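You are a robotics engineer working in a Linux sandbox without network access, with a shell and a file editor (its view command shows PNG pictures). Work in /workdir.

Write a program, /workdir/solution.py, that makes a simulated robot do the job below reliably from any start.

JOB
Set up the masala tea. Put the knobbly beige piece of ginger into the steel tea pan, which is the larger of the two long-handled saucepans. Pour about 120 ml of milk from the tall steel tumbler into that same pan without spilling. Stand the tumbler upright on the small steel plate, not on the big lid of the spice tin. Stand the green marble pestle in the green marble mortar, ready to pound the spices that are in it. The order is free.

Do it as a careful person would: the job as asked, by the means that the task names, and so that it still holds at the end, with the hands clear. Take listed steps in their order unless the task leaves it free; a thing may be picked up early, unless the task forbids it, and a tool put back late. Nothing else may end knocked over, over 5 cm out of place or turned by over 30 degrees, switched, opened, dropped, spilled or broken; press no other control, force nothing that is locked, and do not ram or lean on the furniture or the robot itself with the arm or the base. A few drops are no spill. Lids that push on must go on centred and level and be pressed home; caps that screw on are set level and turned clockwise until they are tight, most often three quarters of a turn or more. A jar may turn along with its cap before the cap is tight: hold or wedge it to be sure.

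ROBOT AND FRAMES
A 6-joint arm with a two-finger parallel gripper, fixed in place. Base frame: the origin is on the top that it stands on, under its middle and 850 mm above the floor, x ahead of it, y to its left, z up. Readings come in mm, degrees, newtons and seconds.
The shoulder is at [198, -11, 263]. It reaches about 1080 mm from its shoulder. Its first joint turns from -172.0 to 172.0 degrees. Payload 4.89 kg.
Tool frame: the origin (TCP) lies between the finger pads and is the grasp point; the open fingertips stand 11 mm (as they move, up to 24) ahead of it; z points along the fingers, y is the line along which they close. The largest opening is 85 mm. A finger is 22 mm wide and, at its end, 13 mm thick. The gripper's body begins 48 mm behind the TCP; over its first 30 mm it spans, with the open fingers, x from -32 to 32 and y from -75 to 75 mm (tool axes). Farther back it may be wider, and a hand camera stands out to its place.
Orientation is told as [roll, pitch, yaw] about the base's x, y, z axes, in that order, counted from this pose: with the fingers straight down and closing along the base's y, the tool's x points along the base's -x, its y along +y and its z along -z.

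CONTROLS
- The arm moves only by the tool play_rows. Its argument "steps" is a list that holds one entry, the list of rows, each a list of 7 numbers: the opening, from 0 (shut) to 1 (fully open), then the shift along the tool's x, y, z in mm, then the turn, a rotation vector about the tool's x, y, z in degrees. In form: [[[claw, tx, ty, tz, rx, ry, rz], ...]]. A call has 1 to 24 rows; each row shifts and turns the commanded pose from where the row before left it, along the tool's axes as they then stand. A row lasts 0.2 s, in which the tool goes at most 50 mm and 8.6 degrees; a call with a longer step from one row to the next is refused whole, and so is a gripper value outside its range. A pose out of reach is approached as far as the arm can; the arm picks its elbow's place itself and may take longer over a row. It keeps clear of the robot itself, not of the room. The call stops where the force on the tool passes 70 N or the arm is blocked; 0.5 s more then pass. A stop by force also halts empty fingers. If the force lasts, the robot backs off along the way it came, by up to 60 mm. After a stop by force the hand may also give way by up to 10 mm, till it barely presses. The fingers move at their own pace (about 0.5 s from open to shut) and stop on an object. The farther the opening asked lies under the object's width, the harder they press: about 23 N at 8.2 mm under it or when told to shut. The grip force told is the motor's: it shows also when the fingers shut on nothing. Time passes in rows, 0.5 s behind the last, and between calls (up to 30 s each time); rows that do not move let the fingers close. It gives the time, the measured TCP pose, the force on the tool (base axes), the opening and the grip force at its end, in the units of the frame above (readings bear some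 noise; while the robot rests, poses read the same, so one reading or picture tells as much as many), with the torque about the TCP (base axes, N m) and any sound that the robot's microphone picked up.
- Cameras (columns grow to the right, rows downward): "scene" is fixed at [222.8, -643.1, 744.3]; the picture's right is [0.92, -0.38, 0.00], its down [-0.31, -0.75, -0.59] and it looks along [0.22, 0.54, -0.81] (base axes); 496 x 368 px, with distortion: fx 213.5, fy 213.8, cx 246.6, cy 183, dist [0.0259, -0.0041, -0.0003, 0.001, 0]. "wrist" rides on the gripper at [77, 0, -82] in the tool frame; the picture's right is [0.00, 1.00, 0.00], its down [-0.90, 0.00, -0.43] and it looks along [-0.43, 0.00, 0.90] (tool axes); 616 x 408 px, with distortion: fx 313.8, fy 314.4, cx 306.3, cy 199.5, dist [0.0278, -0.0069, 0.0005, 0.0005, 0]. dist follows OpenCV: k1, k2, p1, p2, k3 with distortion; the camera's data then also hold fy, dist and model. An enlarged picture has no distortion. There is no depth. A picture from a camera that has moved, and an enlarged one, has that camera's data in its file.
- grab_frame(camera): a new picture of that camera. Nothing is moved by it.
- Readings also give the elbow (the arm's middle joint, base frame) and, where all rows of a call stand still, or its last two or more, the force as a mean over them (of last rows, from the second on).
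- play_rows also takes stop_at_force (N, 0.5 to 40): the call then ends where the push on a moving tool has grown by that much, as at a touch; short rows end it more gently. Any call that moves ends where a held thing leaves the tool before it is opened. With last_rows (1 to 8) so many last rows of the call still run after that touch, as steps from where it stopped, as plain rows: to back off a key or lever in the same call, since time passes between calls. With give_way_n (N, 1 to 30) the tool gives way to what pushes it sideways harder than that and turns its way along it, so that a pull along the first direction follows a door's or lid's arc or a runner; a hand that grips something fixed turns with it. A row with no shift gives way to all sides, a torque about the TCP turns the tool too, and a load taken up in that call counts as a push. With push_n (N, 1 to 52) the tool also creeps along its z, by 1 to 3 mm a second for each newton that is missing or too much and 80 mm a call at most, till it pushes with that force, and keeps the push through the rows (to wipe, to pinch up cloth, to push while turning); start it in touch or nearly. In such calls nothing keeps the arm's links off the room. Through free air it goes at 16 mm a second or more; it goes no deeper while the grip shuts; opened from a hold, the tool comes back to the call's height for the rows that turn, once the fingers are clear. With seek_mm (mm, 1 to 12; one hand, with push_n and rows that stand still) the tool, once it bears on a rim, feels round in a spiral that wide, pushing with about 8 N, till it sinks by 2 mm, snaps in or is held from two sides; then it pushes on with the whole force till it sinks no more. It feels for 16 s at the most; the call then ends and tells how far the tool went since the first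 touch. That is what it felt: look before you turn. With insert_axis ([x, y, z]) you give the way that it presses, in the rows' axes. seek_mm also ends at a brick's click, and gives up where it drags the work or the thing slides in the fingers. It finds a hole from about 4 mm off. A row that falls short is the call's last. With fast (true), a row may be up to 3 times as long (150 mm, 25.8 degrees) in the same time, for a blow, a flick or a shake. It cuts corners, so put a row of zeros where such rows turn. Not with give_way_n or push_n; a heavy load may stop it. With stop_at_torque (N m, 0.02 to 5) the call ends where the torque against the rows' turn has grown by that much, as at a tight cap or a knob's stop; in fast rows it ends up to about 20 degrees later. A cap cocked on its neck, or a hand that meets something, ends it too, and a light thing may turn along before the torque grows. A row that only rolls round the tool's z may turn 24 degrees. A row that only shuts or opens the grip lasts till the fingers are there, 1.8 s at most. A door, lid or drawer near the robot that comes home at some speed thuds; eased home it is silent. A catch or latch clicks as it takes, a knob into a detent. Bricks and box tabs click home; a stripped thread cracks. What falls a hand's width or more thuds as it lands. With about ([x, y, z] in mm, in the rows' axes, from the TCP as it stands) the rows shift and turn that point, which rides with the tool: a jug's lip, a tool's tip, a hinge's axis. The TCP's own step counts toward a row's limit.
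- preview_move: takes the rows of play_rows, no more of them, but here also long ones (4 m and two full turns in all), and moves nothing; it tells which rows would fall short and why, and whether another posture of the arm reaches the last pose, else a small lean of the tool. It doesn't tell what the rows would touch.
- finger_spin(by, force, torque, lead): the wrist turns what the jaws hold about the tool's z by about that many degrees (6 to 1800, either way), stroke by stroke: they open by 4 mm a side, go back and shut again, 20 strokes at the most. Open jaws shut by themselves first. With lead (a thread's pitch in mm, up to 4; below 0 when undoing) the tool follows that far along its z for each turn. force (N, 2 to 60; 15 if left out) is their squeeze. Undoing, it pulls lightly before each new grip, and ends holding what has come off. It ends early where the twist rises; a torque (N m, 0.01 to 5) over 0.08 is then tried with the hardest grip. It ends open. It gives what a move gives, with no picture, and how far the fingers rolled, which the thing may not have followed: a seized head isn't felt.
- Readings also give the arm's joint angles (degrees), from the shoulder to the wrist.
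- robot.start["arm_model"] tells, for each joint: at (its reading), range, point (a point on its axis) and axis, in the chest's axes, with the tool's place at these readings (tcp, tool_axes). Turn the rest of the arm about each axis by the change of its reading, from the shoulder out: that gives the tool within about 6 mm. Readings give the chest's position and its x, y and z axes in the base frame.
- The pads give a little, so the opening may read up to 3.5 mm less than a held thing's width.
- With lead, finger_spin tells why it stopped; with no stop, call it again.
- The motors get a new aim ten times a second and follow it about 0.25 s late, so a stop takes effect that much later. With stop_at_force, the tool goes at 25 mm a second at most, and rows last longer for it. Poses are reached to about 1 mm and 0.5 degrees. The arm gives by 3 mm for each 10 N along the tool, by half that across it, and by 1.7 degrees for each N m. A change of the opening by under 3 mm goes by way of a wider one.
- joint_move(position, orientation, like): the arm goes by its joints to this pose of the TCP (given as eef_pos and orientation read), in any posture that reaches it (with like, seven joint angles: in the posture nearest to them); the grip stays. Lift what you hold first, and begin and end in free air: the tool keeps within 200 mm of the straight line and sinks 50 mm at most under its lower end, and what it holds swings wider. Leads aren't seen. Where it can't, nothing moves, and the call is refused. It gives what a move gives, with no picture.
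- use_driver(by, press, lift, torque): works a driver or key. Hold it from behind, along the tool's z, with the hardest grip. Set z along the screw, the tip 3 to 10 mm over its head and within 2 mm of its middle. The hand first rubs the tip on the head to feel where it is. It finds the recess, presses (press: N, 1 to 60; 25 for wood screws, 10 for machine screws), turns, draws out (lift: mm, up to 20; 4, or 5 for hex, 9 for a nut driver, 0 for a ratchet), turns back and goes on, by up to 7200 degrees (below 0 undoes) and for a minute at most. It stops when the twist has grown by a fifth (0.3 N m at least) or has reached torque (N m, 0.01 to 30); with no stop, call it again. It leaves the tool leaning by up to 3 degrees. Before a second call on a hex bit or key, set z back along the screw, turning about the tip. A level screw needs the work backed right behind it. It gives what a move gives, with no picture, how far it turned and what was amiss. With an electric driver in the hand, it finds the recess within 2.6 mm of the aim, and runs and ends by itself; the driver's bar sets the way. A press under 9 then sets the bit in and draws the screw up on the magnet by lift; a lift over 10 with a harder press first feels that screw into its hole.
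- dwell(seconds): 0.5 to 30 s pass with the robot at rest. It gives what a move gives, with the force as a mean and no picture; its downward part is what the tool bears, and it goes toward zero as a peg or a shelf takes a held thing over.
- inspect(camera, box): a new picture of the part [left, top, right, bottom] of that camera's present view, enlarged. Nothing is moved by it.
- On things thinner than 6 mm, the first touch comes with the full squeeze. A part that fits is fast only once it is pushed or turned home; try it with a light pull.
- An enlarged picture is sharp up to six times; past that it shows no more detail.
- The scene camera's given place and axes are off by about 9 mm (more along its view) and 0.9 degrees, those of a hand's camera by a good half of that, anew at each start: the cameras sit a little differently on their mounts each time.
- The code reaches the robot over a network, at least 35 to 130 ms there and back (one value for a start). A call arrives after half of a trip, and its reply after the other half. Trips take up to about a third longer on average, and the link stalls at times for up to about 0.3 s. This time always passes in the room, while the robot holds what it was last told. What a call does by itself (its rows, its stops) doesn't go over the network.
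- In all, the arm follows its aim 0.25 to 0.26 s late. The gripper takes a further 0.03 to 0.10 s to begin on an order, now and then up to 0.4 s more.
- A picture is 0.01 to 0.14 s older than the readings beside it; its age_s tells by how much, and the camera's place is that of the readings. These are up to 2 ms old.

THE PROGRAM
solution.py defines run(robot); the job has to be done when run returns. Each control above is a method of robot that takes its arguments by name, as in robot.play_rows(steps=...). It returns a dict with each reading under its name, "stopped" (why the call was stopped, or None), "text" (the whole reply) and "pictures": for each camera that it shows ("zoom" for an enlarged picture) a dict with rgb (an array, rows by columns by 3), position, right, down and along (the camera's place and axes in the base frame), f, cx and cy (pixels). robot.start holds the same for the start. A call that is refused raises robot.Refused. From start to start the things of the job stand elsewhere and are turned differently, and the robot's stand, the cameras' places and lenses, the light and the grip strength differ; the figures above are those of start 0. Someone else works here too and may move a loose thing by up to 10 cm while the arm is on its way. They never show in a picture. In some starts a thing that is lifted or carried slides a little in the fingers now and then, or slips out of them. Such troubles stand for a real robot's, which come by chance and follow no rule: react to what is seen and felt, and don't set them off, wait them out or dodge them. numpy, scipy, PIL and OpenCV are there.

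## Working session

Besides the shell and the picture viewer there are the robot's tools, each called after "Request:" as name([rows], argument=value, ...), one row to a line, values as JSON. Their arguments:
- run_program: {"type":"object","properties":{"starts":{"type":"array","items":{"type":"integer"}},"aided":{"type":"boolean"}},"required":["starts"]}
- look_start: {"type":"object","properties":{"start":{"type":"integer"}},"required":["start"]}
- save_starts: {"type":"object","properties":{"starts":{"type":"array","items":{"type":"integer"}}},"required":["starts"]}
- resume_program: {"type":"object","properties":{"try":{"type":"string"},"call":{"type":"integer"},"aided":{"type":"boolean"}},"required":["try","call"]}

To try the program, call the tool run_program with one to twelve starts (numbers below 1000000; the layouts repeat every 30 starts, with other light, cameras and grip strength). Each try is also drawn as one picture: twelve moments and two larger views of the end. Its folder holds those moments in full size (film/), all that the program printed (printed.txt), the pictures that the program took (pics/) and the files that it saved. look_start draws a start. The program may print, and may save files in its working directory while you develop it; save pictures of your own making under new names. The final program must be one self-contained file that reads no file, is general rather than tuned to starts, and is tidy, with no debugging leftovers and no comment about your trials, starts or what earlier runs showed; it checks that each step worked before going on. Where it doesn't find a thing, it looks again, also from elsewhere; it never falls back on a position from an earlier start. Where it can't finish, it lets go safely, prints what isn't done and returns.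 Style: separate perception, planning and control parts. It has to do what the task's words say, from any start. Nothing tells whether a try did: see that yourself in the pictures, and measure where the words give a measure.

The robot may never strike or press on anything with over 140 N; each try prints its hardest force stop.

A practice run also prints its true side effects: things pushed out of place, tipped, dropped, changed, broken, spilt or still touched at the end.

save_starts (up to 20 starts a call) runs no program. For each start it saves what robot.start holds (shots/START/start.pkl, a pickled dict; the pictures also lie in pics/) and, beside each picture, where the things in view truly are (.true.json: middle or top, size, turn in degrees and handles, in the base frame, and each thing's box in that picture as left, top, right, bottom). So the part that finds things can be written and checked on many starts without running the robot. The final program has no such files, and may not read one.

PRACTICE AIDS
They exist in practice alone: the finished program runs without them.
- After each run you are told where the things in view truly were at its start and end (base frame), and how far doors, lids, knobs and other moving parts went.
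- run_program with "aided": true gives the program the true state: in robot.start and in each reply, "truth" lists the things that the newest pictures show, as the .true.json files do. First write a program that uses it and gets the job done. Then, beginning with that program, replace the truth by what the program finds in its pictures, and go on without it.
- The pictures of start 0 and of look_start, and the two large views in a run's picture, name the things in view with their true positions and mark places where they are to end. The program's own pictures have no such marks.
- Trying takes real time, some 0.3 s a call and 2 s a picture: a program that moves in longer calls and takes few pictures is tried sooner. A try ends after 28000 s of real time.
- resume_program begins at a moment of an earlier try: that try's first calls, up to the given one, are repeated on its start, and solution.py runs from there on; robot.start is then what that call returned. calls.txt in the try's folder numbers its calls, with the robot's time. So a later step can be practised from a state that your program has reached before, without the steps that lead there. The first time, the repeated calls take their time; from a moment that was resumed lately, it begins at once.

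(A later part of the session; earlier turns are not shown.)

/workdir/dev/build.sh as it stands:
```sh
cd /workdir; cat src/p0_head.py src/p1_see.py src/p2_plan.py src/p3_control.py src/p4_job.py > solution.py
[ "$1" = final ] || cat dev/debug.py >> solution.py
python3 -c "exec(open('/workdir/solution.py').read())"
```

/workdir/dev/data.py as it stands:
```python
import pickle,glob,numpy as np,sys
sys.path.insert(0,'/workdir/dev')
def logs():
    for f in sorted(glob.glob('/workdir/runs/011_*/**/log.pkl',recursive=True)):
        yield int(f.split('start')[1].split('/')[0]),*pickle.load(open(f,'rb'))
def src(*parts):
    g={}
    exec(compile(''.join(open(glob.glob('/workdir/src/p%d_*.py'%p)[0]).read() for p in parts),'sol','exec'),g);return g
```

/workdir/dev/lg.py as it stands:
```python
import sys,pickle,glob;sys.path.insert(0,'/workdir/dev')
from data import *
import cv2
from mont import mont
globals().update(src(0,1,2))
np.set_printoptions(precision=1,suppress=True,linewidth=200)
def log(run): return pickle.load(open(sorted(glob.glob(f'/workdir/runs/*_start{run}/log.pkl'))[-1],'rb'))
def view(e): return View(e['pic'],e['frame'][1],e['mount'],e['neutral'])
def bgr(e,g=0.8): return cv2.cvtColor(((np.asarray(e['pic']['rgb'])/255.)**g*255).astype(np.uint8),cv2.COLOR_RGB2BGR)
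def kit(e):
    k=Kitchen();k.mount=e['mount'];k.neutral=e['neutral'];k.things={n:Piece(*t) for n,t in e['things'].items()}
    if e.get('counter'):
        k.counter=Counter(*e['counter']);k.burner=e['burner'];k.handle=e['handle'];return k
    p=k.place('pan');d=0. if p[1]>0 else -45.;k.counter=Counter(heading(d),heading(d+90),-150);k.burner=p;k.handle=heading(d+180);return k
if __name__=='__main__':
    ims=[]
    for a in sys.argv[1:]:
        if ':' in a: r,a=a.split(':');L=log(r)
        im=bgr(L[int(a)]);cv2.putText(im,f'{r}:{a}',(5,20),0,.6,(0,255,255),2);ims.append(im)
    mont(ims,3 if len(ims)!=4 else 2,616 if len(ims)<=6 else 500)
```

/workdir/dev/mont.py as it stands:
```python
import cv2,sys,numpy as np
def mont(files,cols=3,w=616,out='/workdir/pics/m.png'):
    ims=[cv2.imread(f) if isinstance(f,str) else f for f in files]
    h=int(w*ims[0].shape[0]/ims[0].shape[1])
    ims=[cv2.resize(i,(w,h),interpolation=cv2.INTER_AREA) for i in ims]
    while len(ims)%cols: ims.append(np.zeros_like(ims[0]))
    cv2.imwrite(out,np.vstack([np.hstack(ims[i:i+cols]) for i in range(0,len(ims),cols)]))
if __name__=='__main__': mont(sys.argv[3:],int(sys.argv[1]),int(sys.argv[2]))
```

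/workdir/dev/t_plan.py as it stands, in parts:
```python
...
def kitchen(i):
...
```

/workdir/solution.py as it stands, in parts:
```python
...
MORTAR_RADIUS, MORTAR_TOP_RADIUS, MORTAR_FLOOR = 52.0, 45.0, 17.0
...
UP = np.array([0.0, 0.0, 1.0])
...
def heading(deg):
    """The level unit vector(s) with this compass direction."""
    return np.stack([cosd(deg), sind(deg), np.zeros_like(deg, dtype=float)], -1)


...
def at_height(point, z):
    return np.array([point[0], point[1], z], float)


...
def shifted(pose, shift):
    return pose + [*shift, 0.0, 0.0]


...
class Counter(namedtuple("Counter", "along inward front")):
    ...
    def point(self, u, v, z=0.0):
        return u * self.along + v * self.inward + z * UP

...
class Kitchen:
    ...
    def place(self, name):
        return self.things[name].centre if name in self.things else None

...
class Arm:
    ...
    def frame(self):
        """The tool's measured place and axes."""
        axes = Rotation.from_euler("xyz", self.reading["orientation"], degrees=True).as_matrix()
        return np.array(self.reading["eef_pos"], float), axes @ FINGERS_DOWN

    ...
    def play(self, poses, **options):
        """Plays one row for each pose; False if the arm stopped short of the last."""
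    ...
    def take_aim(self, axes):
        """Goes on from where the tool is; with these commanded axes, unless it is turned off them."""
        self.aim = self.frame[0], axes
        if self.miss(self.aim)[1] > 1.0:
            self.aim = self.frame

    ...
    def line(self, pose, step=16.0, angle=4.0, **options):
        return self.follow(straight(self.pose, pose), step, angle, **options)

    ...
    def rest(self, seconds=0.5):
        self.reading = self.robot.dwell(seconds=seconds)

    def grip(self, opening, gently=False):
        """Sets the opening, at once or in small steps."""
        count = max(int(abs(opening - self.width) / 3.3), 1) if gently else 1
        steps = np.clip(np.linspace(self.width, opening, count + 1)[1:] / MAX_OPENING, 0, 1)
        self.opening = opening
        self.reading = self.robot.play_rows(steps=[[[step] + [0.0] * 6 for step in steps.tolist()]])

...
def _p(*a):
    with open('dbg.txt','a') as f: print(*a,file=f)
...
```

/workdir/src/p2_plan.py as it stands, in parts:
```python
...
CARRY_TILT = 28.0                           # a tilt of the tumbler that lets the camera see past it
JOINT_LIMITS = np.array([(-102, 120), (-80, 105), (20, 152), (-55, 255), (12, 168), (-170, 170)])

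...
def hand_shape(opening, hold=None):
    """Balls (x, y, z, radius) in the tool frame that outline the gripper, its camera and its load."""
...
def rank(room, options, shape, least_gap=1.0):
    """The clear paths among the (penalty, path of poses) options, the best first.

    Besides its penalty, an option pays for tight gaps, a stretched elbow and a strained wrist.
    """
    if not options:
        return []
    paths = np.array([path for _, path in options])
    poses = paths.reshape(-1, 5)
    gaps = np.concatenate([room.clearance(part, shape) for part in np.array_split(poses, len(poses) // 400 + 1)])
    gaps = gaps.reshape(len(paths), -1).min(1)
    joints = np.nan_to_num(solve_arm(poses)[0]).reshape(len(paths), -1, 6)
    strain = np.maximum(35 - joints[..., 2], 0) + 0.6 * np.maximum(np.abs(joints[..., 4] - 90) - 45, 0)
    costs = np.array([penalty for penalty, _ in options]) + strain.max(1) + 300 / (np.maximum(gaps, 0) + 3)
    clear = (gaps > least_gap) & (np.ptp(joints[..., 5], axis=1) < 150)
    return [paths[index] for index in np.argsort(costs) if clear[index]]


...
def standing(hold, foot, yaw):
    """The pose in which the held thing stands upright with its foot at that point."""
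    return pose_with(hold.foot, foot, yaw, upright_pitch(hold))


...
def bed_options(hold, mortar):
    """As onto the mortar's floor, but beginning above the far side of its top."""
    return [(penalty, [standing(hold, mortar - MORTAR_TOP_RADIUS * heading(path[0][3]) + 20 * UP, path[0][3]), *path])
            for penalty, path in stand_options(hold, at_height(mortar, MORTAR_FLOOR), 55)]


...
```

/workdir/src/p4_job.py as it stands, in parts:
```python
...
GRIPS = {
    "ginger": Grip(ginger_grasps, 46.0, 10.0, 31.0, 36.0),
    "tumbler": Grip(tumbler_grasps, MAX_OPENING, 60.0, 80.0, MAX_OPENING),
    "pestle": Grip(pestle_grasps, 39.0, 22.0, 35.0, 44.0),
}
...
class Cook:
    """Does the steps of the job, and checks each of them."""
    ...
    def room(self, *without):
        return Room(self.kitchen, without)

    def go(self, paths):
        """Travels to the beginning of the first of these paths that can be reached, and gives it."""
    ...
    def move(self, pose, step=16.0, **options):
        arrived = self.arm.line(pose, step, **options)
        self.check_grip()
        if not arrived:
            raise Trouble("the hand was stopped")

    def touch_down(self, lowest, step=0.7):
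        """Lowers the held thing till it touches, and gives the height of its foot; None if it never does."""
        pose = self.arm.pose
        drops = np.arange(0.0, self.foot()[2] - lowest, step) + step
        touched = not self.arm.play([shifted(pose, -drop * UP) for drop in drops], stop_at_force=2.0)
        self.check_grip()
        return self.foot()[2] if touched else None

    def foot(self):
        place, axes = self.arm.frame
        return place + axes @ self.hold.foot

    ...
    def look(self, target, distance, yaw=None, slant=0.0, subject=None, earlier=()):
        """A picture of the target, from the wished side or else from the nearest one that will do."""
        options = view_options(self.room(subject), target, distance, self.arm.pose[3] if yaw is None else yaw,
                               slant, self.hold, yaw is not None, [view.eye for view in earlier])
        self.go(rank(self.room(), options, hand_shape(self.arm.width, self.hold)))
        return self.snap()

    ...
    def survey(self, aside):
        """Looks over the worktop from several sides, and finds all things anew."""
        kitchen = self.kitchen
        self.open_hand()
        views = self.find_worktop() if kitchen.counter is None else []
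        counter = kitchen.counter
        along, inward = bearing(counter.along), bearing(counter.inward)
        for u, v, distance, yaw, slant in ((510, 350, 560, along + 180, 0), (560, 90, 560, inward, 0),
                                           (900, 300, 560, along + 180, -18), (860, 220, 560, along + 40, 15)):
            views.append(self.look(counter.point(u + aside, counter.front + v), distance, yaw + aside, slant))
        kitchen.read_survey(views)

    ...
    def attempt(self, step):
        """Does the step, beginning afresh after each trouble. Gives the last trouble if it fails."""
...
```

```bash
cd /workdir; for s in 93 95; do echo "== $s"; grep -v -E "miss|find_held" runs/016_start$s/dbg.txt | cut -c1-200 | uniq | head -60; done
```

```text
== 93
[28] survey dir-44.6 -150 h136 mortar [ 496.5 -492.1]; pan [ 827.6 -514.9]; tin [586.8 -19.5]; tumbler [ 321.9 -255.2]; plate [294.5 -89.2]; cup [ 480.6 -274.6]; pestle [ 564.1 -512.2] 88; ginger [ 63
[32] confirm pan True [ 827.2 -515.2  209. ] az0 el90 pic6
[36] confirm ginger True [ 637.4 -690.8    7. ] az-173 el0 pic7
[42] confirm ginger True [ 636.5 -692.4    7. ] az-173 el0 pic8
[49] take ginger [ 634.9 -692.6   26.2 -173.3   -8. ] w15.7 hold foot[ 1.2 -0.3 18.9] up82.3
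[55] confirm pan True [ 827.4 -515.1  209. ] az0 el90 pic9
[66] confirm pan True [ 827.2 -515.1  209. ] az0 el90 pic10
[70] ginger_in_pan True
[89] survey dir-44.6 -150 h136 mortar [ 496.7 -492.1]; pan [ 827.1 -515.1]; tin [586.8 -20. ]; tumbler [ 322.1 -255. ]; plate [295.2 -89.5]; cup [ 480.7 -274.8]; pestle [ 563.8 -512.2] 88
[93] confirm tumbler True [ 322.1 -255.   104.5] az0 el90 pic16
   dwell [1. 1. 1.]
   dwell [-3.  0. -1.]
[97] weigh 0.0 [65.9 79.6]
[99] confirm tumbler True [ 322.8 -253.8  104.5] az0 el90 pic17
[107] take tumbler [ 320.8 -258.4   70.    66.    80. ] w72.7 hold foot[-68.8   0.7  17. ] up80.1
   dwell [   3.   -1. -284.]
   dwell [  -3.   -2. -286.]
[109] weigh 285.0 [65.8 80.1]
[111] take_tumbler milk 202
   dwell [  -3.     4.9 -285. ]
   dwell [   5.9   -5.9 -289. ]
[118] weigh 287.0 [-29.9  51.6]
[120] confirm pan True [ 826.9 -514.9  209. ] az0 el90 pic20
   dwell [  -1.     1.  -164.3]
   dwell [   2.    -5.9 -165.3]
[134] weigh 164.8 [-30.   51.4]
[134] pour_once asked 120 extra 0.0 got 122 total 122
[139] confirm plate True [294.6 -90.3  12.5] az0 el90 pic23
[146] touch_down 4.68 [293.4 -91.5]
[148] stand_tumbler True
[152] confirm tumbler True [292.8 -89.7 108.5] az0 el90 pic25
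[156] confirm plate True [294.8 -88.9  12.5] az0 el90 pic26
[156] tumbler_on_plate True
[169] TROUBLE in go there is no clear way [ 650.5 -478.6  441.   155.3    7.8] 85.5 stopped in row 18: the force on the tool changed by as much as was asked; the commanded pose now lies on the row's l
[170] TROUBLE in go there is no clear way [ 650.5 -478.6  441.   155.3    7.8] 85.5 stopped in row 18: the force on the tool changed by as much as was asked; the commanded pose now lies on the row's l
[171] TROUBLE in go there is no clear way [ 650.5 -478.6  441.   155.3    7.8] 85.5 stopped in row 18: the force on the tool changed by as much as was asked; the commanded pose now lies on the row's l
[172] TROUBLE in go there is no clear way [ 650.5 -478.6  441.   155.3    7.8] 85.5 stopped in row 18: the force on the tool changed by as much as was asked; the commanded pose now lies on the row's l
[173] TROUBLE in go there is no clear way [ 650.5 -478.6  441.   155.3    7.8] 85.5 stopped in row 18: the force on the tool changed by as much as was asked; the commanded pose now lies on the row's l
== 95
[26] survey dir-44.8 -147 h135 mortar [ 516.7 -459. ]; pan [ 827.6 -516.7]; tin [587.2 -22.2]; tumbler [ 179.8 -291. ]; plate [ 409.4 -186.8]; cup [ 481.2 -276.8]; pestle [ 440.3 -575.6] 153; ginger [
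[30] confirm pan True [ 827.6 -516.8  209. ] az0 el90 pic6
[34] confirm ginger True [ 680.5 -769.6    7. ] az52 el0 pic7
[35] plan_shove ginger 4 [ 701.1 -784.7   28.3  323.9   38. ] [ 607.4 -716.3   28.3  323.9   38. ]
[39] confirm ginger True [ 680.3 -769.4    7. ] az49 el0 pic8
[52] confirm ginger True [ 605.3 -713.9    7. ] az53 el0 pic9
[58] confirm ginger True [ 604.4 -714.9    7. ] az53 el0 pic10
[65] take ginger [ 604.4 -714.9   24.9  232.7    0. ] w19.9 hold foot[ 0.5 -0.  18.3] up-90.1
[70] confirm pan True [ 827.6 -516.6  209. ] az0 el90 pic11
[80] confirm pan True [ 827.7 -516.8  209. ] az0 el90 pic12
[84] ginger_in_pan True
[97] TROUBLE in go there is no clear way [ 648.8 -479.7  442.1  155.     7.6] 85.1 None
[98] TROUBLE in go there is no clear way [ 648.8 -479.8  442.   155.     7.6] 85.1 None
[99] TROUBLE in go there is no clear way [ 648.8 -479.8  442.   155.     7.6] 85.1 None
[100] TROUBLE in go there is no clear way [ 648.8 -479.8  442.   155.     7.6] 85.1 None
[101] TROUBLE in go there is no clear way [ 648.8 -479.8  442.   155.     7.6] 85.1 None
[102] TROUBLE in go there is no clear way [ 648.8 -479.8  442.   155.     7.6] 85.1 None
[103] TROUBLE in go there is no clear way [ 648.8 -479.7  442.   155.     7.6] 85.1 None
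[104] TROUBLE in go there is no clear way [ 648.8 -479.7  442.   155.     7.6] 85.1 None
[105] TROUBLE in go there is no clear way [ 648.8 -479.7  442.   155.     7.6] 85.1 None
[106] TROUBLE in go there is no clear way [ 648.8 -479.8  442.   155.     7.6] 85.1 None
[107] TROUBLE in go there is no clear way [ 648.8 -479.8  442.   155.     7.6] 85.1 None
[108] TROUBLE in go there is no clear way [ 648.8 -479.7  442.   155.     7.6] 85.1 None
[109] TROUBLE in go there is no clear way [ 648.8 -479.8  442.   155.     7.6] 85.1 None
[110] TROUBLE in go there is no clear way [ 648.8 -479.8  442.   155.     7.6] 85.1 None
[111] TROUBLE in go there is no clear way [ 648.8 -479.8  442.   155.     7.6] 85.1 None
```

```bash
cd /workdir && for s in 92 94; do echo "== $s"; grep -v -E "miss|confirm.*True" runs/016_start$s/dbg.txt | cut -c1-170 | awk '/touch_down/{printf "%s ",$3; next}{print}'; done
```

```text
== 92
[26] survey dir-44.9 -146 h136 mortar [ 439.  -381.1]; pan [ 827.6 -515.7]; tin [587.9 -20. ]; tumbler [ 207.2 -288.6]; plate [ 443.6 -140.8]; cup [ 481.4 -275. ]; pestle
[47] take ginger [ 491.7 -608.8   24.9  120.     0. ] w20.5 hold foot[-0.3 -0.5 17.7] up90.1
[66] ginger_in_pan True
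[84] survey dir-44.9 -146 h136 mortar [ 439.1 -380.8]; pan [ 827.8 -515.6]; tin [587.8 -20.2]; tumbler [ 207.4 -288.6]; plate [ 443.5 -141.1]; cup [ 481.5 -275.1]; pestle
   dwell [ 3.  -6.9  1. ]
   dwell [-2.  -5.9  5.9]
[94] weigh -3.5 [107.9  79.7]
[104] take tumbler [ 208.5 -293.9   70.   108.    80. ] w71.6 hold foot[-67.6   0.3  17.1] up79.7
   dwell [   1.    0. -283.]
   dwell [   2.    3. -283.]
[106] weigh 283.0 [107.9  80.1]
[108] find_held_tumbler hold foot[-67.7  -0.   17.4] up79.4 0.91 pic18
[108] take_tumbler milk 203
[110] find_held_tumbler hold foot[-67.7  -0.   17.4] up79.4 0.91 pic19
   dwell [   1.   -3. -284.]
   dwell [  -2.     3.  -279.1]
[116] weigh 281.6 [-29.9  51.3]
[120] find_held_tumbler hold foot[-67.7   0.   18.6] up79.0 0.81 pic21
[125] find_held_tumbler hold foot[-67.8   0.   18.6] up78.9 0.83 pic22
   dwell [  -4.    -2.  -232.6]
   dwell [   4.     1.  -236.5]
[133] weigh 234.6 [-29.9  51.3]
[133] pour_once asked 120 extra 0.0 got 47 total 47
[135] find_held_tumbler hold foot[-63.9  -0.   31.9] up69.4 0.96 pic23
   dwell [   5.9   -4.  -230.6]
   dwell [   4.9    1.  -228.6]
[139] weigh 229.6 [-24.   41.5]
[143] find_held_tumbler hold foot[-63.4  -0.   32.4] up69.0 0.88 pic25
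[147] find_held_tumbler hold foot[-64.4  -0.   31.4] up69.8 0.93 pic26
   dwell [   0.    -1.  -180.1]
   dwell [   0.    -1.  -177.2]
[155] weigh 178.6 [-24.   41.5]
[155] pour_once asked 73 extra 0.0 got 51 total 98
[157] find_held_tumbler hold foot[-63.3  -0.   33. ] up68.7 0.88 pic27
   dwell [   0.    -2.  -176.2]
   dwell [  -2.    -1.  -173.2]
[161] weigh 174.7 [-24.   40.9]
[165] find_held_tumbler hold foot[-63.6  -0.   33.4] up68.6 0.95 pic29
[169] find_held_tumbler hold foot[-63.7  -0.   31.7] up69.5 0.95 pic30
   dwell [  -4.     1.  -176.2]
   dwell [  -4.9    2.  -167.3]
[177] weigh 171.7 [-24.   40.8]
[177] pour_once asked 22 extra 0.0 got 3 total 101
[179] find_held_tumbler hold foot[-63.4  -0.   33.3] up68.6 0.92 pic31
[179] TROUBLE in go there is no clear way [ 638.1 -431.   322.6  -24.    40.8] 70.6 None
[185] find_held_tumbler hold foot[-63.2  -0.   34. ] up68.2 0.97 pic32
1.56 [191] stand_tumbler True
[212] survey dir-44.9 -146 h135 mortar [ 439.  -380.9]; pan [ 828.2 -515.8]; tin [587.6 -20. ]; tumbler [ 207.1 -287.3]; plate [ 443.4 -141.1]; cup [ 481.3 -274.9]; pestl
   dwell [1. 1. 3.]
   dwell [ 2. -2.  0.]
[220] weigh -1.5 [107.9  80.1]
[229] take tumbler [ 208.2 -292.    70.   108.    80. ] w72.8 hold foot[-67.4  -0.1  16.7] up80.1
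   dwell [   2.     2.  -174.2]
   dwell [   1.    -3.  -175.2]
[231] weigh 174.7 [107.9  80.1]
[233] find_held_tumbler hold foot[-67.2  -0.   16.1] up79.8 0.91 pic39
[233] take_tumbler milk 93
[235] find_held_tumbler hold foot[-67.2  -0.   16.2] up79.8 0.91 pic40
   dwell [  -4.    -4.  -177.2]
   dwell [   3.     2.  -170.2]
[241] weigh 173.7 [-29.9  51.6]
[245] find_held_tumbler hold foot[-67.1   0.   16.9] up79.3 0.80 pic42
[250] find_held_tumbler hold foot[-67.8   0.   17.7] up79.2 0.86 pic43
   dwell [   3.    -4.  -160.3]
   dwell [  -4.     4.9 -157.4]
[258] weigh 158.8 [-29.8  51.5]
[258] pour_once asked 19 extra 0.0 got 15 total 116
[267] find_held_tumbler hold foot[-67.3   0.   18.3] up78.7 0.89 pic45
4.27 [272] stand_tumbler True
[281] tumbler_on_plate True
[300] survey dir-44.9 -146 h136 mortar [ 438.8 -380.7]; pan [ 827.6 -515.6]; tin [587.4 -19.9]; tumbler [ 441.2 -142.6]; plate [ 442.8 -140.6]; cup [ 481.1 -274.6]; pestl
[318] take pestle [ 498.5 -477.1   27.2   55.2   42. ] w29.6 hold foot[48.   1.  59.8] up-48.2
55.06 21.00 21.40 21.30 21.20 20.50 21.00 21.20 20.20 20.80 20.50 21.00 20.60 21.10 21.00 20.10 22.30 22.20 21.90 21.90 22.20 [398] bed_pestle True
[409] find_pestle_in_mortar [ 427.2 -389.1   56. ] az-136 el39 0.06 pic56
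[409] pestle_stands False
[409] TROUBLE in stand_pestle the pestle is not seen upright in the mortar [ 528.5 -439.2  169.2  148.1   55.7] 85.2 stopped in row 4: the force on the tool changed by as
[430] find_pestle_in_mortar [ 424.8 -389.2   56. ] az-140 el39 0.06 pic60
[430] survey dir-44.9 -146 h135 mortar [ 438.9 -381.3]; pan [ 828.2 -515.8]; tin [587.6 -20. ]; tumbler [ 440.7 -142.3]; plate [ 443.2 -141.3]; cup [ 481.4 -274.9]; pestl
[439] find_pestle_in_mortar [ 424.4 -389.6   56. ] az-140 el39 0.05 pic62
[439] pestle_stands False
[443] find_pestle_in_mortar [ 425.  -390.3   56. ] az-142 el39 0.04 pic63
[448] find_pestle_in_mortar [ 424.4 -389.6   56. ] az-140 el39 0.04 pic64
[455] take pestle [ 403.1 -406.3   89.4   38.     3. ] w29.6 hold foot[62.9 -0.9 68.4] up-48.3
54.96 17.32 16.97 16.97 16.97 16.97 [484] bed_pestle True
[496] find_pestle_in_mortar [ 436.8 -377.7   68.5] az0 el90 0.05 pic67
[496] pestle_stands True
== 94
[26] survey dir0.1 -147 h-179 mortar [ 723.6 -110.6]; pan [949.3 220.4]; tin [429.3 401.1]; tumbler [364.9  12.3]; plate [259.4 202.2]; cup [534.2 145.4]; pestle [761.7  
[46] take ginger [598.4 -47.4  24.9 103.    0. ] w20.8 hold foot[ 0.5  0.1 17.7] up89.9
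[66] ginger_in_pan True
[86] survey dir0.1 -147 h-179 mortar [ 723.7 -110.4]; pan [949.4 220.4]; tin [429.3 400.3]; tumbler [365.1  11.7]; plate [259.8 201.9]; cup [534.4 145.1]; pestle [761.6  
   dwell [ 1.  0. -3.]
   dwell [ 2. -2.  0.]
[95] weigh 1.5 [107.7  80. ]
[104] take tumbler [366.5   6.8  70.  108.   80. ] w72.9 hold foot[-67.9   0.8  16.5] up80.0
   dwell [   0.   -1. -288.]
   dwell [  -4.     0.  -280.1]
[106] weigh 284.0 [107.9  80.3]
[108] find_held_tumbler hold foot[-67.8   0.   19. ] up79.0 0.85 pic18
[108] take_tumbler milk 199
[110] find_held_tumbler hold foot[-67.7   0.   19. ] up79.0 0.84 pic19
   dwell [   1.   -2. -287.]
   dwell [  -4.9   -2.  -279.1]
[114] weigh 283.0 [17.9 51.2]
[118] find_held_tumbler hold foot[-68.1  -0.   18.1] up79.2 0.84 pic21
[123] find_held_tumbler hold foot[-68.1  -0.   18.4] up79.1 0.84 pic22
   dwell [   1.     0.  -164.3]
   dwell [  -5.9   -5.9 -171.2]
[132] weigh 167.8 [17.9 50.9]
[132] pour_once asked 120 extra 0.0 got 115 total 115
[141] find_held_tumbler hold foot[-67.6  -0.   21.5] up77.5 0.85 pic24
3.83 [146] stand_tumbler True
[150] confirm tumbler False [260.4 200.2 108.5] az0 el90 pic25
[158] tumbler_on_plate True
[176] survey dir0.1 -147 h-179 mortar [ 723.7 -110.5]; pan [949.2 220.4]; tin [429.3 400.2]; tumbler [259.9 196.1]; plate [259.2 201.7]; cup [534.3 144.9]; pestle [761.5 
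[193] take pestle [784.   12.5  27.2 136.3  42. ] w29.3 hold foot[52.6  0.3 63.5] up-47.9
55.28 21.30 20.80 21.40 20.50 20.80 21.35 21.03 21.02 20.76 19.86 22.36 21.75 21.65 20.58 19.36 21.06 20.36 19.36 18.68 19.05 [273] bed_pestle True
[285] find_pestle_in_mortar [ 711.8 -122.8   56. ] az-128 el39 0.07 pic36
[285] pestle_stands False
[285] TROUBLE in stand_pestle the pestle is not seen upright in the mortar [ 683.7 -211.9  168.    67.8   56.1] 85.3 stopped in row 3: the force on the tool changed by as
[312] find_pestle_in_mortar [ 712.7 -122.5   56. ] az-128 el39 0.05 pic40
[312] survey dir0.1 -147 h-180 mortar [ 723.6 -111. ]; pan [949.2 220.1]; tin [429.3 400.4]; plate [259.2 201.7]; cup [534.4 145. ]; pestle [ 712.7 -122.5] -128
[322] find_pestle_in_mortar [ 712.2 -122.2   56. ] az-126 el39 0.05 pic42
[322] pestle_stands False
[326] find_pestle_in_mortar [ 712.2 -122.2   56. ] az-126 el39 0.04 pic43
[331] find_pestle_in_mortar [ 712.2 -122.2   56. ] az-126 el39 0.04 pic44
[338] take pestle [ 696.3 -144.1   89.4   54.     3. ] w29.6 hold foot[61.1  0.  68.7] up-47.5
54.10 20.70 18.70 18.50 18.20 18.52 [365] bed_pestle True
[378] find_pestle_in_mortar [ 738.4 -119.8   56. ] az-40 el39 0.08 pic47
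[378] pestle_stands False
[378] TROUBLE in stand_pestle the pestle is not seen upright in the mortar [ 656.8 -246.9  100.5   63.6   86. ] 85.2 stopped in row 4: the force on the tool changed by as
[400] find_pestle_in_mortar [ 737.5 -118.    56. ] az-34 el39 0.05 pic51
[400] survey dir0.1 -147 h-180 mortar [ 723.6 -110.4]; pan [949.4 220.3]; tin [429.3 400.4]; tumbler [257.7 197.3]; plate [259.6 201.9]; cup [534.4 145.2]; pestle [ 737.5
[409] find_pestle_in_mortar [ 737.9 -118.7   56. ] az-36 el39 0.05 pic53
[409] pestle_stands False
[414] find_pestle_in_mortar [ 737.9 -118.7   56. ] az-36 el39 0.04 pic54
[419] find_pestle_in_mortar [ 738.1 -118.2   56. ] az-34 el39 0.04 pic55
[427] take pestle [ 760.  -134.1   89.4  144.     3. ] w29.6 hold foot[62.1 -2.6 69.1] up-47.6
54.27 21.75 20.34 19.74 17.63 17.54 [454] bed_pestle True
[465] find_pestle_in_mortar [ 711.3 -121.8   56. ] az-132 el39 0.07 pic58
[465] pestle_stands False
[465] TROUBLE in stand_pestle the pestle is not seen upright in the mortar [ 682.5 -209.9  167.9   67.    55.9] 85.2 stopped in row 3: the force on the tool changed by as
[492] find_pestle_in_mortar [ 712.1 -121.8   56. ] az-132 el39 0.05 pic62
[492] survey dir0.1 -147 h-180 mortar [ 723.8 -111. ]; pan [949.5 220.3]; tin [429.6 400.4]; cup [534.3 145.1]; pestle [ 712.1 -121.8] -132
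[502] find_pestle_in_mortar [ 711.5 -121.3   56. ] az-130 el39 0.05 pic64
[502] pestle_stands False
[506] find_pestle_in_mortar [ 712.3 -121.9   56. ] az-132 el39 0.04 pic65
[511] find_pestle_in_mortar [ 712.3 -121.9   56. ] az-132 el39 0.04 pic66
[518] take pestle [ 694.2 -142.    89.4   48.     3. ] w29.3 hold foot[62.6  0.1 68.1] up-47.6
54.04 16.80 17.12 17.11 17.10 17.01 [546] bed_pestle True
[559] find_pestle_in_mortar [ 720.7 -107.7   68.5] az0 el90 0.06 pic69
[559] pestle_stands True
```

```bash
cd /workdir && python3 dev/lg.py 92:20 92:22 92:23 92:44 92:53 94:35 94:46 94:57 94:68 && sed -n 425,462p runs/016_start94/calls.txt | tr '\n' ';'; grep -E "touch_down" runs/016_start94/dbg.txt | tail -12
```

```text
425 886.4 s play_rows;426 887.2 s play_rows;427 890.0 s play_rows;428 890.2 s preview_move;429 892.0 s play_rows;430 893.0 s dwell;431 893.1 s grab_frame;432 893.4 s preview_move;433 898.0 s play_rows;434 903.4 s play_rows;435 905.8 s play_rows;436 906.9 s dwell;437 908.1 s play_rows;438 909.7 s play_rows;439 913.2 s play_rows;440 914.4 s play_rows;441 917.7 s play_rows;442 918.7 s dwell;443 920.5 s play_rows;444 922.5 s play_rows;445 923.6 s dwell;446 925.1 s play_rows;447 926.3 s play_rows;448 927.4 s dwell;449 929.1 s play_rows;450 930.5 s play_rows;451 931.6 s dwell;452 933.0 s play_rows;453 934.2 s play_rows;454 935.3 s dwell;455 936.8 s play_rows;456 939.8 s play_rows;457 940.8 s play_rows;458 941.1 s preview_move;459 946.4 s play_rows;460 947.5 s dwell;461 947.6 s grab_frame;462 947.9 s preview_move;[436] touch_down 54.27 [ 694.3 -141.7]
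[442] touch_down 21.75 [ 715.6 -101.9]
[445] touch_down 20.34 [ 719.1 -104.6]
[448] touch_down 19.74 [ 721.9 -104.4]
[451] touch_down 17.63 [ 723.7 -107.8]
[454] touch_down 17.54 [ 725.3 -108.8]
[528] touch_down 54.04 [ 762.2 -135.5]
[534] touch_down 16.80 [ 718.7 -120.4]
[537] touch_down 17.12 [ 719.1 -117.1]
[540] touch_down 17.11 [ 722.1 -114.7]
[543] touch_down 17.10 [ 724.1 -110.6]
[546] touch_down 17.01 [ 725.1 -109.2]
```

View /workdir/pics/m.png

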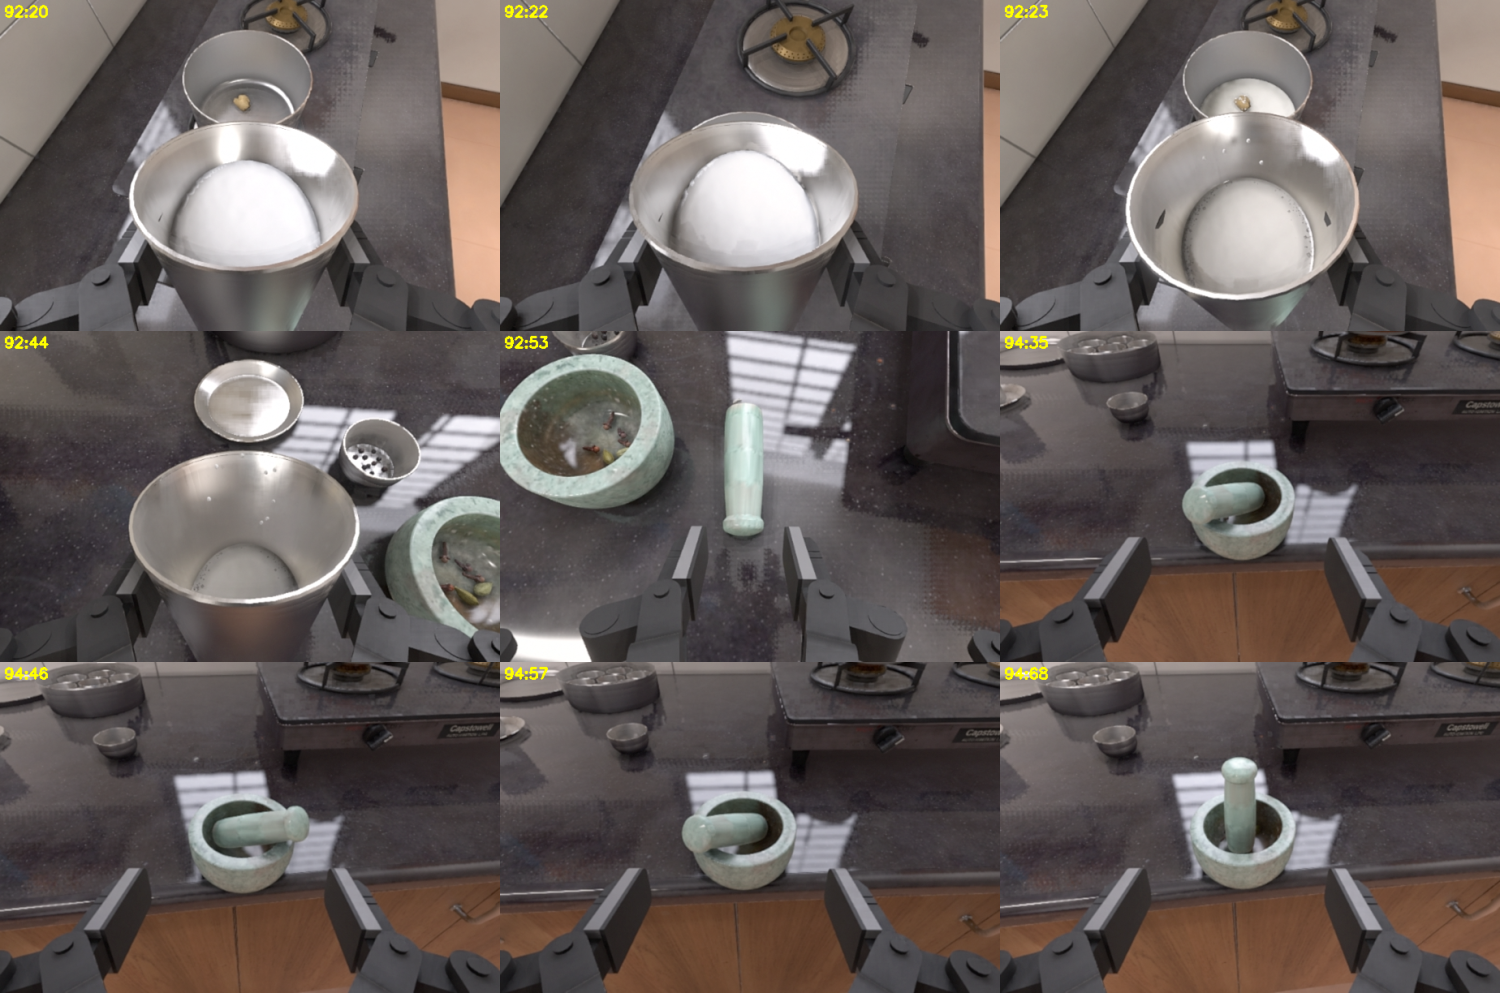

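```bash
cd /workdir && python3 - <<'E'
p='src/p2_plan.py';s=open(p).read()
s=s.replace("(-80, 105), (20, 152),","(-80, 105), (17, 152),")
s=s.replace("JOINT_LIMITS = np.array([(-102, 120)","JOINT_LIMITS = np.array([(-103, 120)")
s=s.replace('''    clear = (gaps > least_gap) & (np.ptp(joints[..., 5], axis=1) < 150)
''','''    clear = (gaps > least_gap) & (np.ptp(joints[..., 5], axis=1) < 150)
    clear &= ((joints > JOINT_LIMITS[:, 0] + 3) & (joints < JOINT_LIMITS[:, 1] - 3)).all((1, 2))
''')
open(p,'w').write(s)
p='src/p4_job.py';s=open(p).read()
s=s.replace('''            views.append(self.look(counter.point(u + aside, counter.front + v), distance, yaw + aside, slant))
''','''            views.append(self.look(counter.point(u + aside, counter.front + v), distance, yaw + aside, slant))
''')
open(p,'w').write(s)
E
cat > dev/x_pestle.py <<'E'

def _truth(tag,spices=False):
    c=_S['cook'];r=c.robot.r.grab_frame(camera='scene');T=r.get('truth') or []
    T=T['things'] if isinstance(T,dict) else T
    m=c.kitchen.place('mortar')
    for x in T:
        if x['name']=='marble pestle':
            _p('   T',tag,np.array(x['centre'])-at_height(m,0),'tilt',x.get('tilt'),'yaw',x.get('yaw'),x.get('foot_top_z'),'foot',(c.foot()-at_height(m,0)).round(2) if c.hold else '', 'F',c.arm.reading['wrist_force'],'w',c.arm.width)
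def _sweep(self,floor,yaw,ahead):
    side=heading(yaw+90);start=floor+ahead*heading(yaw)
    if not self.arm.line(standing(self.hold,start+14*side+11*UP,yaw),3.0,stop_at_force=3.0): return None
    h=self.touch_down(MORTAR_FLOOR-5);_truth('down')
    if h is None: return None
    for offs in (np.linspace(14,-14,15)[1:],np.linspace(-14,14,15)[1:],np.linspace(14,-14,15)[1:],np.linspace(-14,0,8)[1:]):
        z=self.foot()[2];self.arm.take_aim(self.arm.aim[1])
        ok=self.arm.play([standing(self.hold,at_height(start+o*side,z),yaw) for o in offs],push_n=2.0,insert_axis=(self.arm.frame[1].T@-UP).tolist())
        if offs[0]==12 and ahead==0 and 'told' not in _S: _S['told']=1;_p(self.arm.reading['text'][:600])
        self.arm.rest();self.arm.take_aim(self.arm.aim[1]);_truth(f'rub {ok}')
    return self.foot()[2]
def _bed(self):
    mortar = self.kitchen.place("mortar");floor = at_height(mortar, MORTAR_FLOOR)
    path = self.go(rank(self.room(), bed_options(self.hold, mortar), hand_shape(GRIPS["pestle"].release)))
    yaw = path[0, 3];_p('yaw',yaw);_truth('hover')
    top = self.touch_down(mortar[2] - 18);_truth('top')
    self.hold = self.hold._replace(foot=self.hold.foot - (top - mortar[2]) * self.hold.axis)
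    self.move(shifted(self.arm.pose, 12 * UP));self.move(standing(self.hold, mortar + 12 * UP, yaw))
    for ahead in (0,6,-6):
        h=_sweep(self,floor,yaw,ahead)
        if h<17.6 or ahead==-6: return True
        self.move(shifted(self.arm.pose, 8 * UP), 4.0)
Cook.bed_pestle=_bed
_lg=Cook.let_go
def _lg2(self,w):
    self.hold=None;self.arm.grip(44.0,gently=True);_truth('open');self.move(w,10.0);_truth('out')
Cook.let_go=_lg2
def _run(robot):
    c=Cook(robot);c.kitchen_=0
    global SURVEY_SHIFTS
    SURVEY_SHIFTS=SURVEY_SHIFTS[:2]
    print(c.attempt(c.stand_pestle))
E
sh dev/build.sh; cat dev/x_pestle.py >> solution.py
```

```text
(no output)
```

Request:
run_program(starts=[94,92,93], aided=true)

```text
start 94: the program ran to its end; ended at 199 s after 124 calls; force stops 0; side effects: none; picture: runs/017_start94/film.png
truly, at the start (base frame, mm): ginger piece middle [598.0, -48.0, 7.0], turned 108.0 degrees; steel tea pan middle [872.0, 220.0, 176.0], turned 180.0 degrees; tall steel tumbler middle [366.0, 12.0, 53.0], turned -38.0 degrees; small steel plate middle [260.0, 202.0, 7.0], turned 100.0 degrees; marble pestle middle [760.0, 35.0, 15.0], turned -44.0 degrees; marble mortar middle [725.0, -111.0, 27.0], turned -83.0 degrees; small steel cup middle [535.0, 145.0, 15.0], turned 0.0 degrees
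truly, at the end (base frame, mm): ginger piece middle [598.0, -48.0, 7.0], turned 108.0 degrees; steel tea pan middle [872.0, 220.0, 176.0], turned 180.0 degrees; tall steel tumbler middle [366.0, 12.0, 53.0], turned -38.0 degrees; small steel plate middle [260.0, 202.0, 7.0], turned 100.0 degrees; marble pestle middle [722.0, -116.0, 68.0], turned -84.0 degrees; marble mortar middle [726.0, -112.0, 27.0], turned -84.0 degrees; left burner knob middle [933.0, 45.0, 56.0], turned to 0.0 degrees (shut 0.0, open 165.0); small steel cup middle [535.0, 145.0, 15.0], turned 0.0 degrees
truly, parts that move: left burner knob turns from 0 (shut) to 165 (open) degrees: 0 at the start, 0 to 0 on the way, 0 at the end
None
calls 105 pics 11 cpu 31 t 199.1

start 92: the program ran to its end; ended at 148 s after 91 calls; force stops 0; side effects: none; picture: runs/017_start92/film.png
truly, at the start (base frame, mm): ginger piece middle [492.0, -609.0, 7.0], turned -59.0 degrees; steel tea pan middle [772.0, -461.0, 176.0], turned 135.0 degrees; tall steel tumbler middle [207.0, -289.0, 53.0], turned -143.0 degrees; small steel plate middle [443.0, -141.0, 7.0], turned -139.0 degrees; marble pestle middle [513.0, -455.0, 15.0], turned -125.0 degrees; marble mortar middle [439.0, -382.0, 27.0], turned 141.0 degrees; cardamom cup middle [540.0, -68.0, 23.0], turned -45.0 degrees; cloves cup middle [604.0, -85.0, 23.0], turned -45.0 degrees; cardamom pod middle [537.0, -72.0, 11.0], turned 130.0 degrees; cardamom pod middle [529.0, -78.0, 11.0], turned -44.0 degrees; black pepper cup middle [587.0, -21.0, 23.0], turned -45.0 degrees; cardamom pod middle [542.0, -65.0, 11.0], turned -41.0 degrees; cardamom pod middle [551.0, -58.0, 11.0], turned 133.0 degrees; clove middle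 [606.0, -81.0, 10.0], turned -48.0 degrees; round spice tin middle [587.0, -21.0, 29.0], turned -45.0 degrees; cumin cup middle [523.0, -4.0, 23.0], turned -45.0 degrees
truly, at the end (base frame, mm): ginger piece middle [492.0, -609.0, 7.0], turned -59.0 degrees; steel tea pan middle [772.0, -461.0, 176.0], turned 135.0 degrees; tall steel tumbler middle [207.0, -289.0, 53.0], turned -143.0 degrees; small steel plate middle [443.0, -141.0, 7.0], turned -139.0 degrees; marble pestle middle [438.0, -381.0, 68.0], turned 69.0 degrees; marble mortar middle [439.0, -382.0, 27.0], turned 141.0 degrees; rice grain middle [548.0, -393.0, 1.0], turned 171.0 degrees; cardamom pod middle [447.0, -406.0, 23.0], turned 1.0 degrees; clove middle [452.0, -394.0, 20.0], turned -63.0 degrees; clove middle [454.0, -372.0, 20.0], turned -94.0 degrees; cardamom pod middle [435.0, -400.0, 21.0], turned 100.0 degrees; clove middle [451.0, -360.0, 23.0], turned -146.0 degrees; peppercorn middle [485.0, -290.0, 6.0], turned -143.0 degrees; peppercorn middle [490.0, -279.0, 6.0], turned -143.0 degrees; small steel cup middle [481.0, -276.0, 15.0], turned -45.0 degrees; peppercorn middle [483.0, -279.0, 6.0], turned -45.0 degrees
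truly, parts that move: left burner knob turns from 0 (shut) to 165 (open) degrees: 0 at the start, 0 to 0 on the way, 0 at the end
None
calls 82 pics 11 cpu 22 t 147.5

start 93: the program ran to its end; ended at 400 s after 260 calls; force stops 0; side effects: harm booked: bruised (cardamom, law chai: 0.0 to 0.0025); picture: runs/017_start93/film.png
truly, at the start (base frame, mm): ginger piece middle [637.0, -692.0, 7.0], turned 7.0 degrees; steel tea pan middle [772.0, -461.0, 176.0], turned 135.0 degrees; tall steel tumbler middle [322.0, -256.0, 53.0], turned 129.0 degrees; small steel plate middle [295.0, -90.0, 7.0], turned 60.0 degrees; marble pestle middle [562.0, -513.0, 15.0], turned -89.0 degrees; marble mortar middle [497.0, -493.0, 27.0], turned -45.0 degrees
truly, at the end (base frame, mm): ginger piece middle [637.0, -692.0, 7.0], turned 7.0 degrees; steel tea pan middle [772.0, -461.0, 176.0], turned 135.0 degrees; tall steel tumbler middle [322.0, -256.0, 53.0], turned 129.0 degrees; small steel plate middle [295.0, -90.0, 7.0], turned 60.0 degrees; marble pestle middle [477.0, -505.0, 68.0], turned 147.0 degrees; marble mortar middle [478.0, -498.0, 27.0], turned -59.0 degrees; clove middle [492.0, -518.0, 22.0], turned 36.0 degrees; clove middle [501.0, -508.0, 22.0], turned 77.0 degrees; clove middle [506.0, -502.0, 25.0], turned 135.0 degrees; cardamom pod middle [500.0, -493.0, 22.0], turned -90.0 degrees; left burner knob middle [692.0, -628.0, 56.0], turned to 0.0 degrees (shut 0.0, open 165.0); small steel cup middle [481.0, -276.0, 15.0], turned -45.0 degrees; left pan support middle [830.0, -515.0, 103.0], turned -47.0 degrees
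truly, parts that move: left burner knob turns from 0 (shut) to 165 (open) degrees: 0 at the start, 0 to 0 on the way, 0 at the end
None
calls 227 pics 26 cpu 48 t 399.8
```

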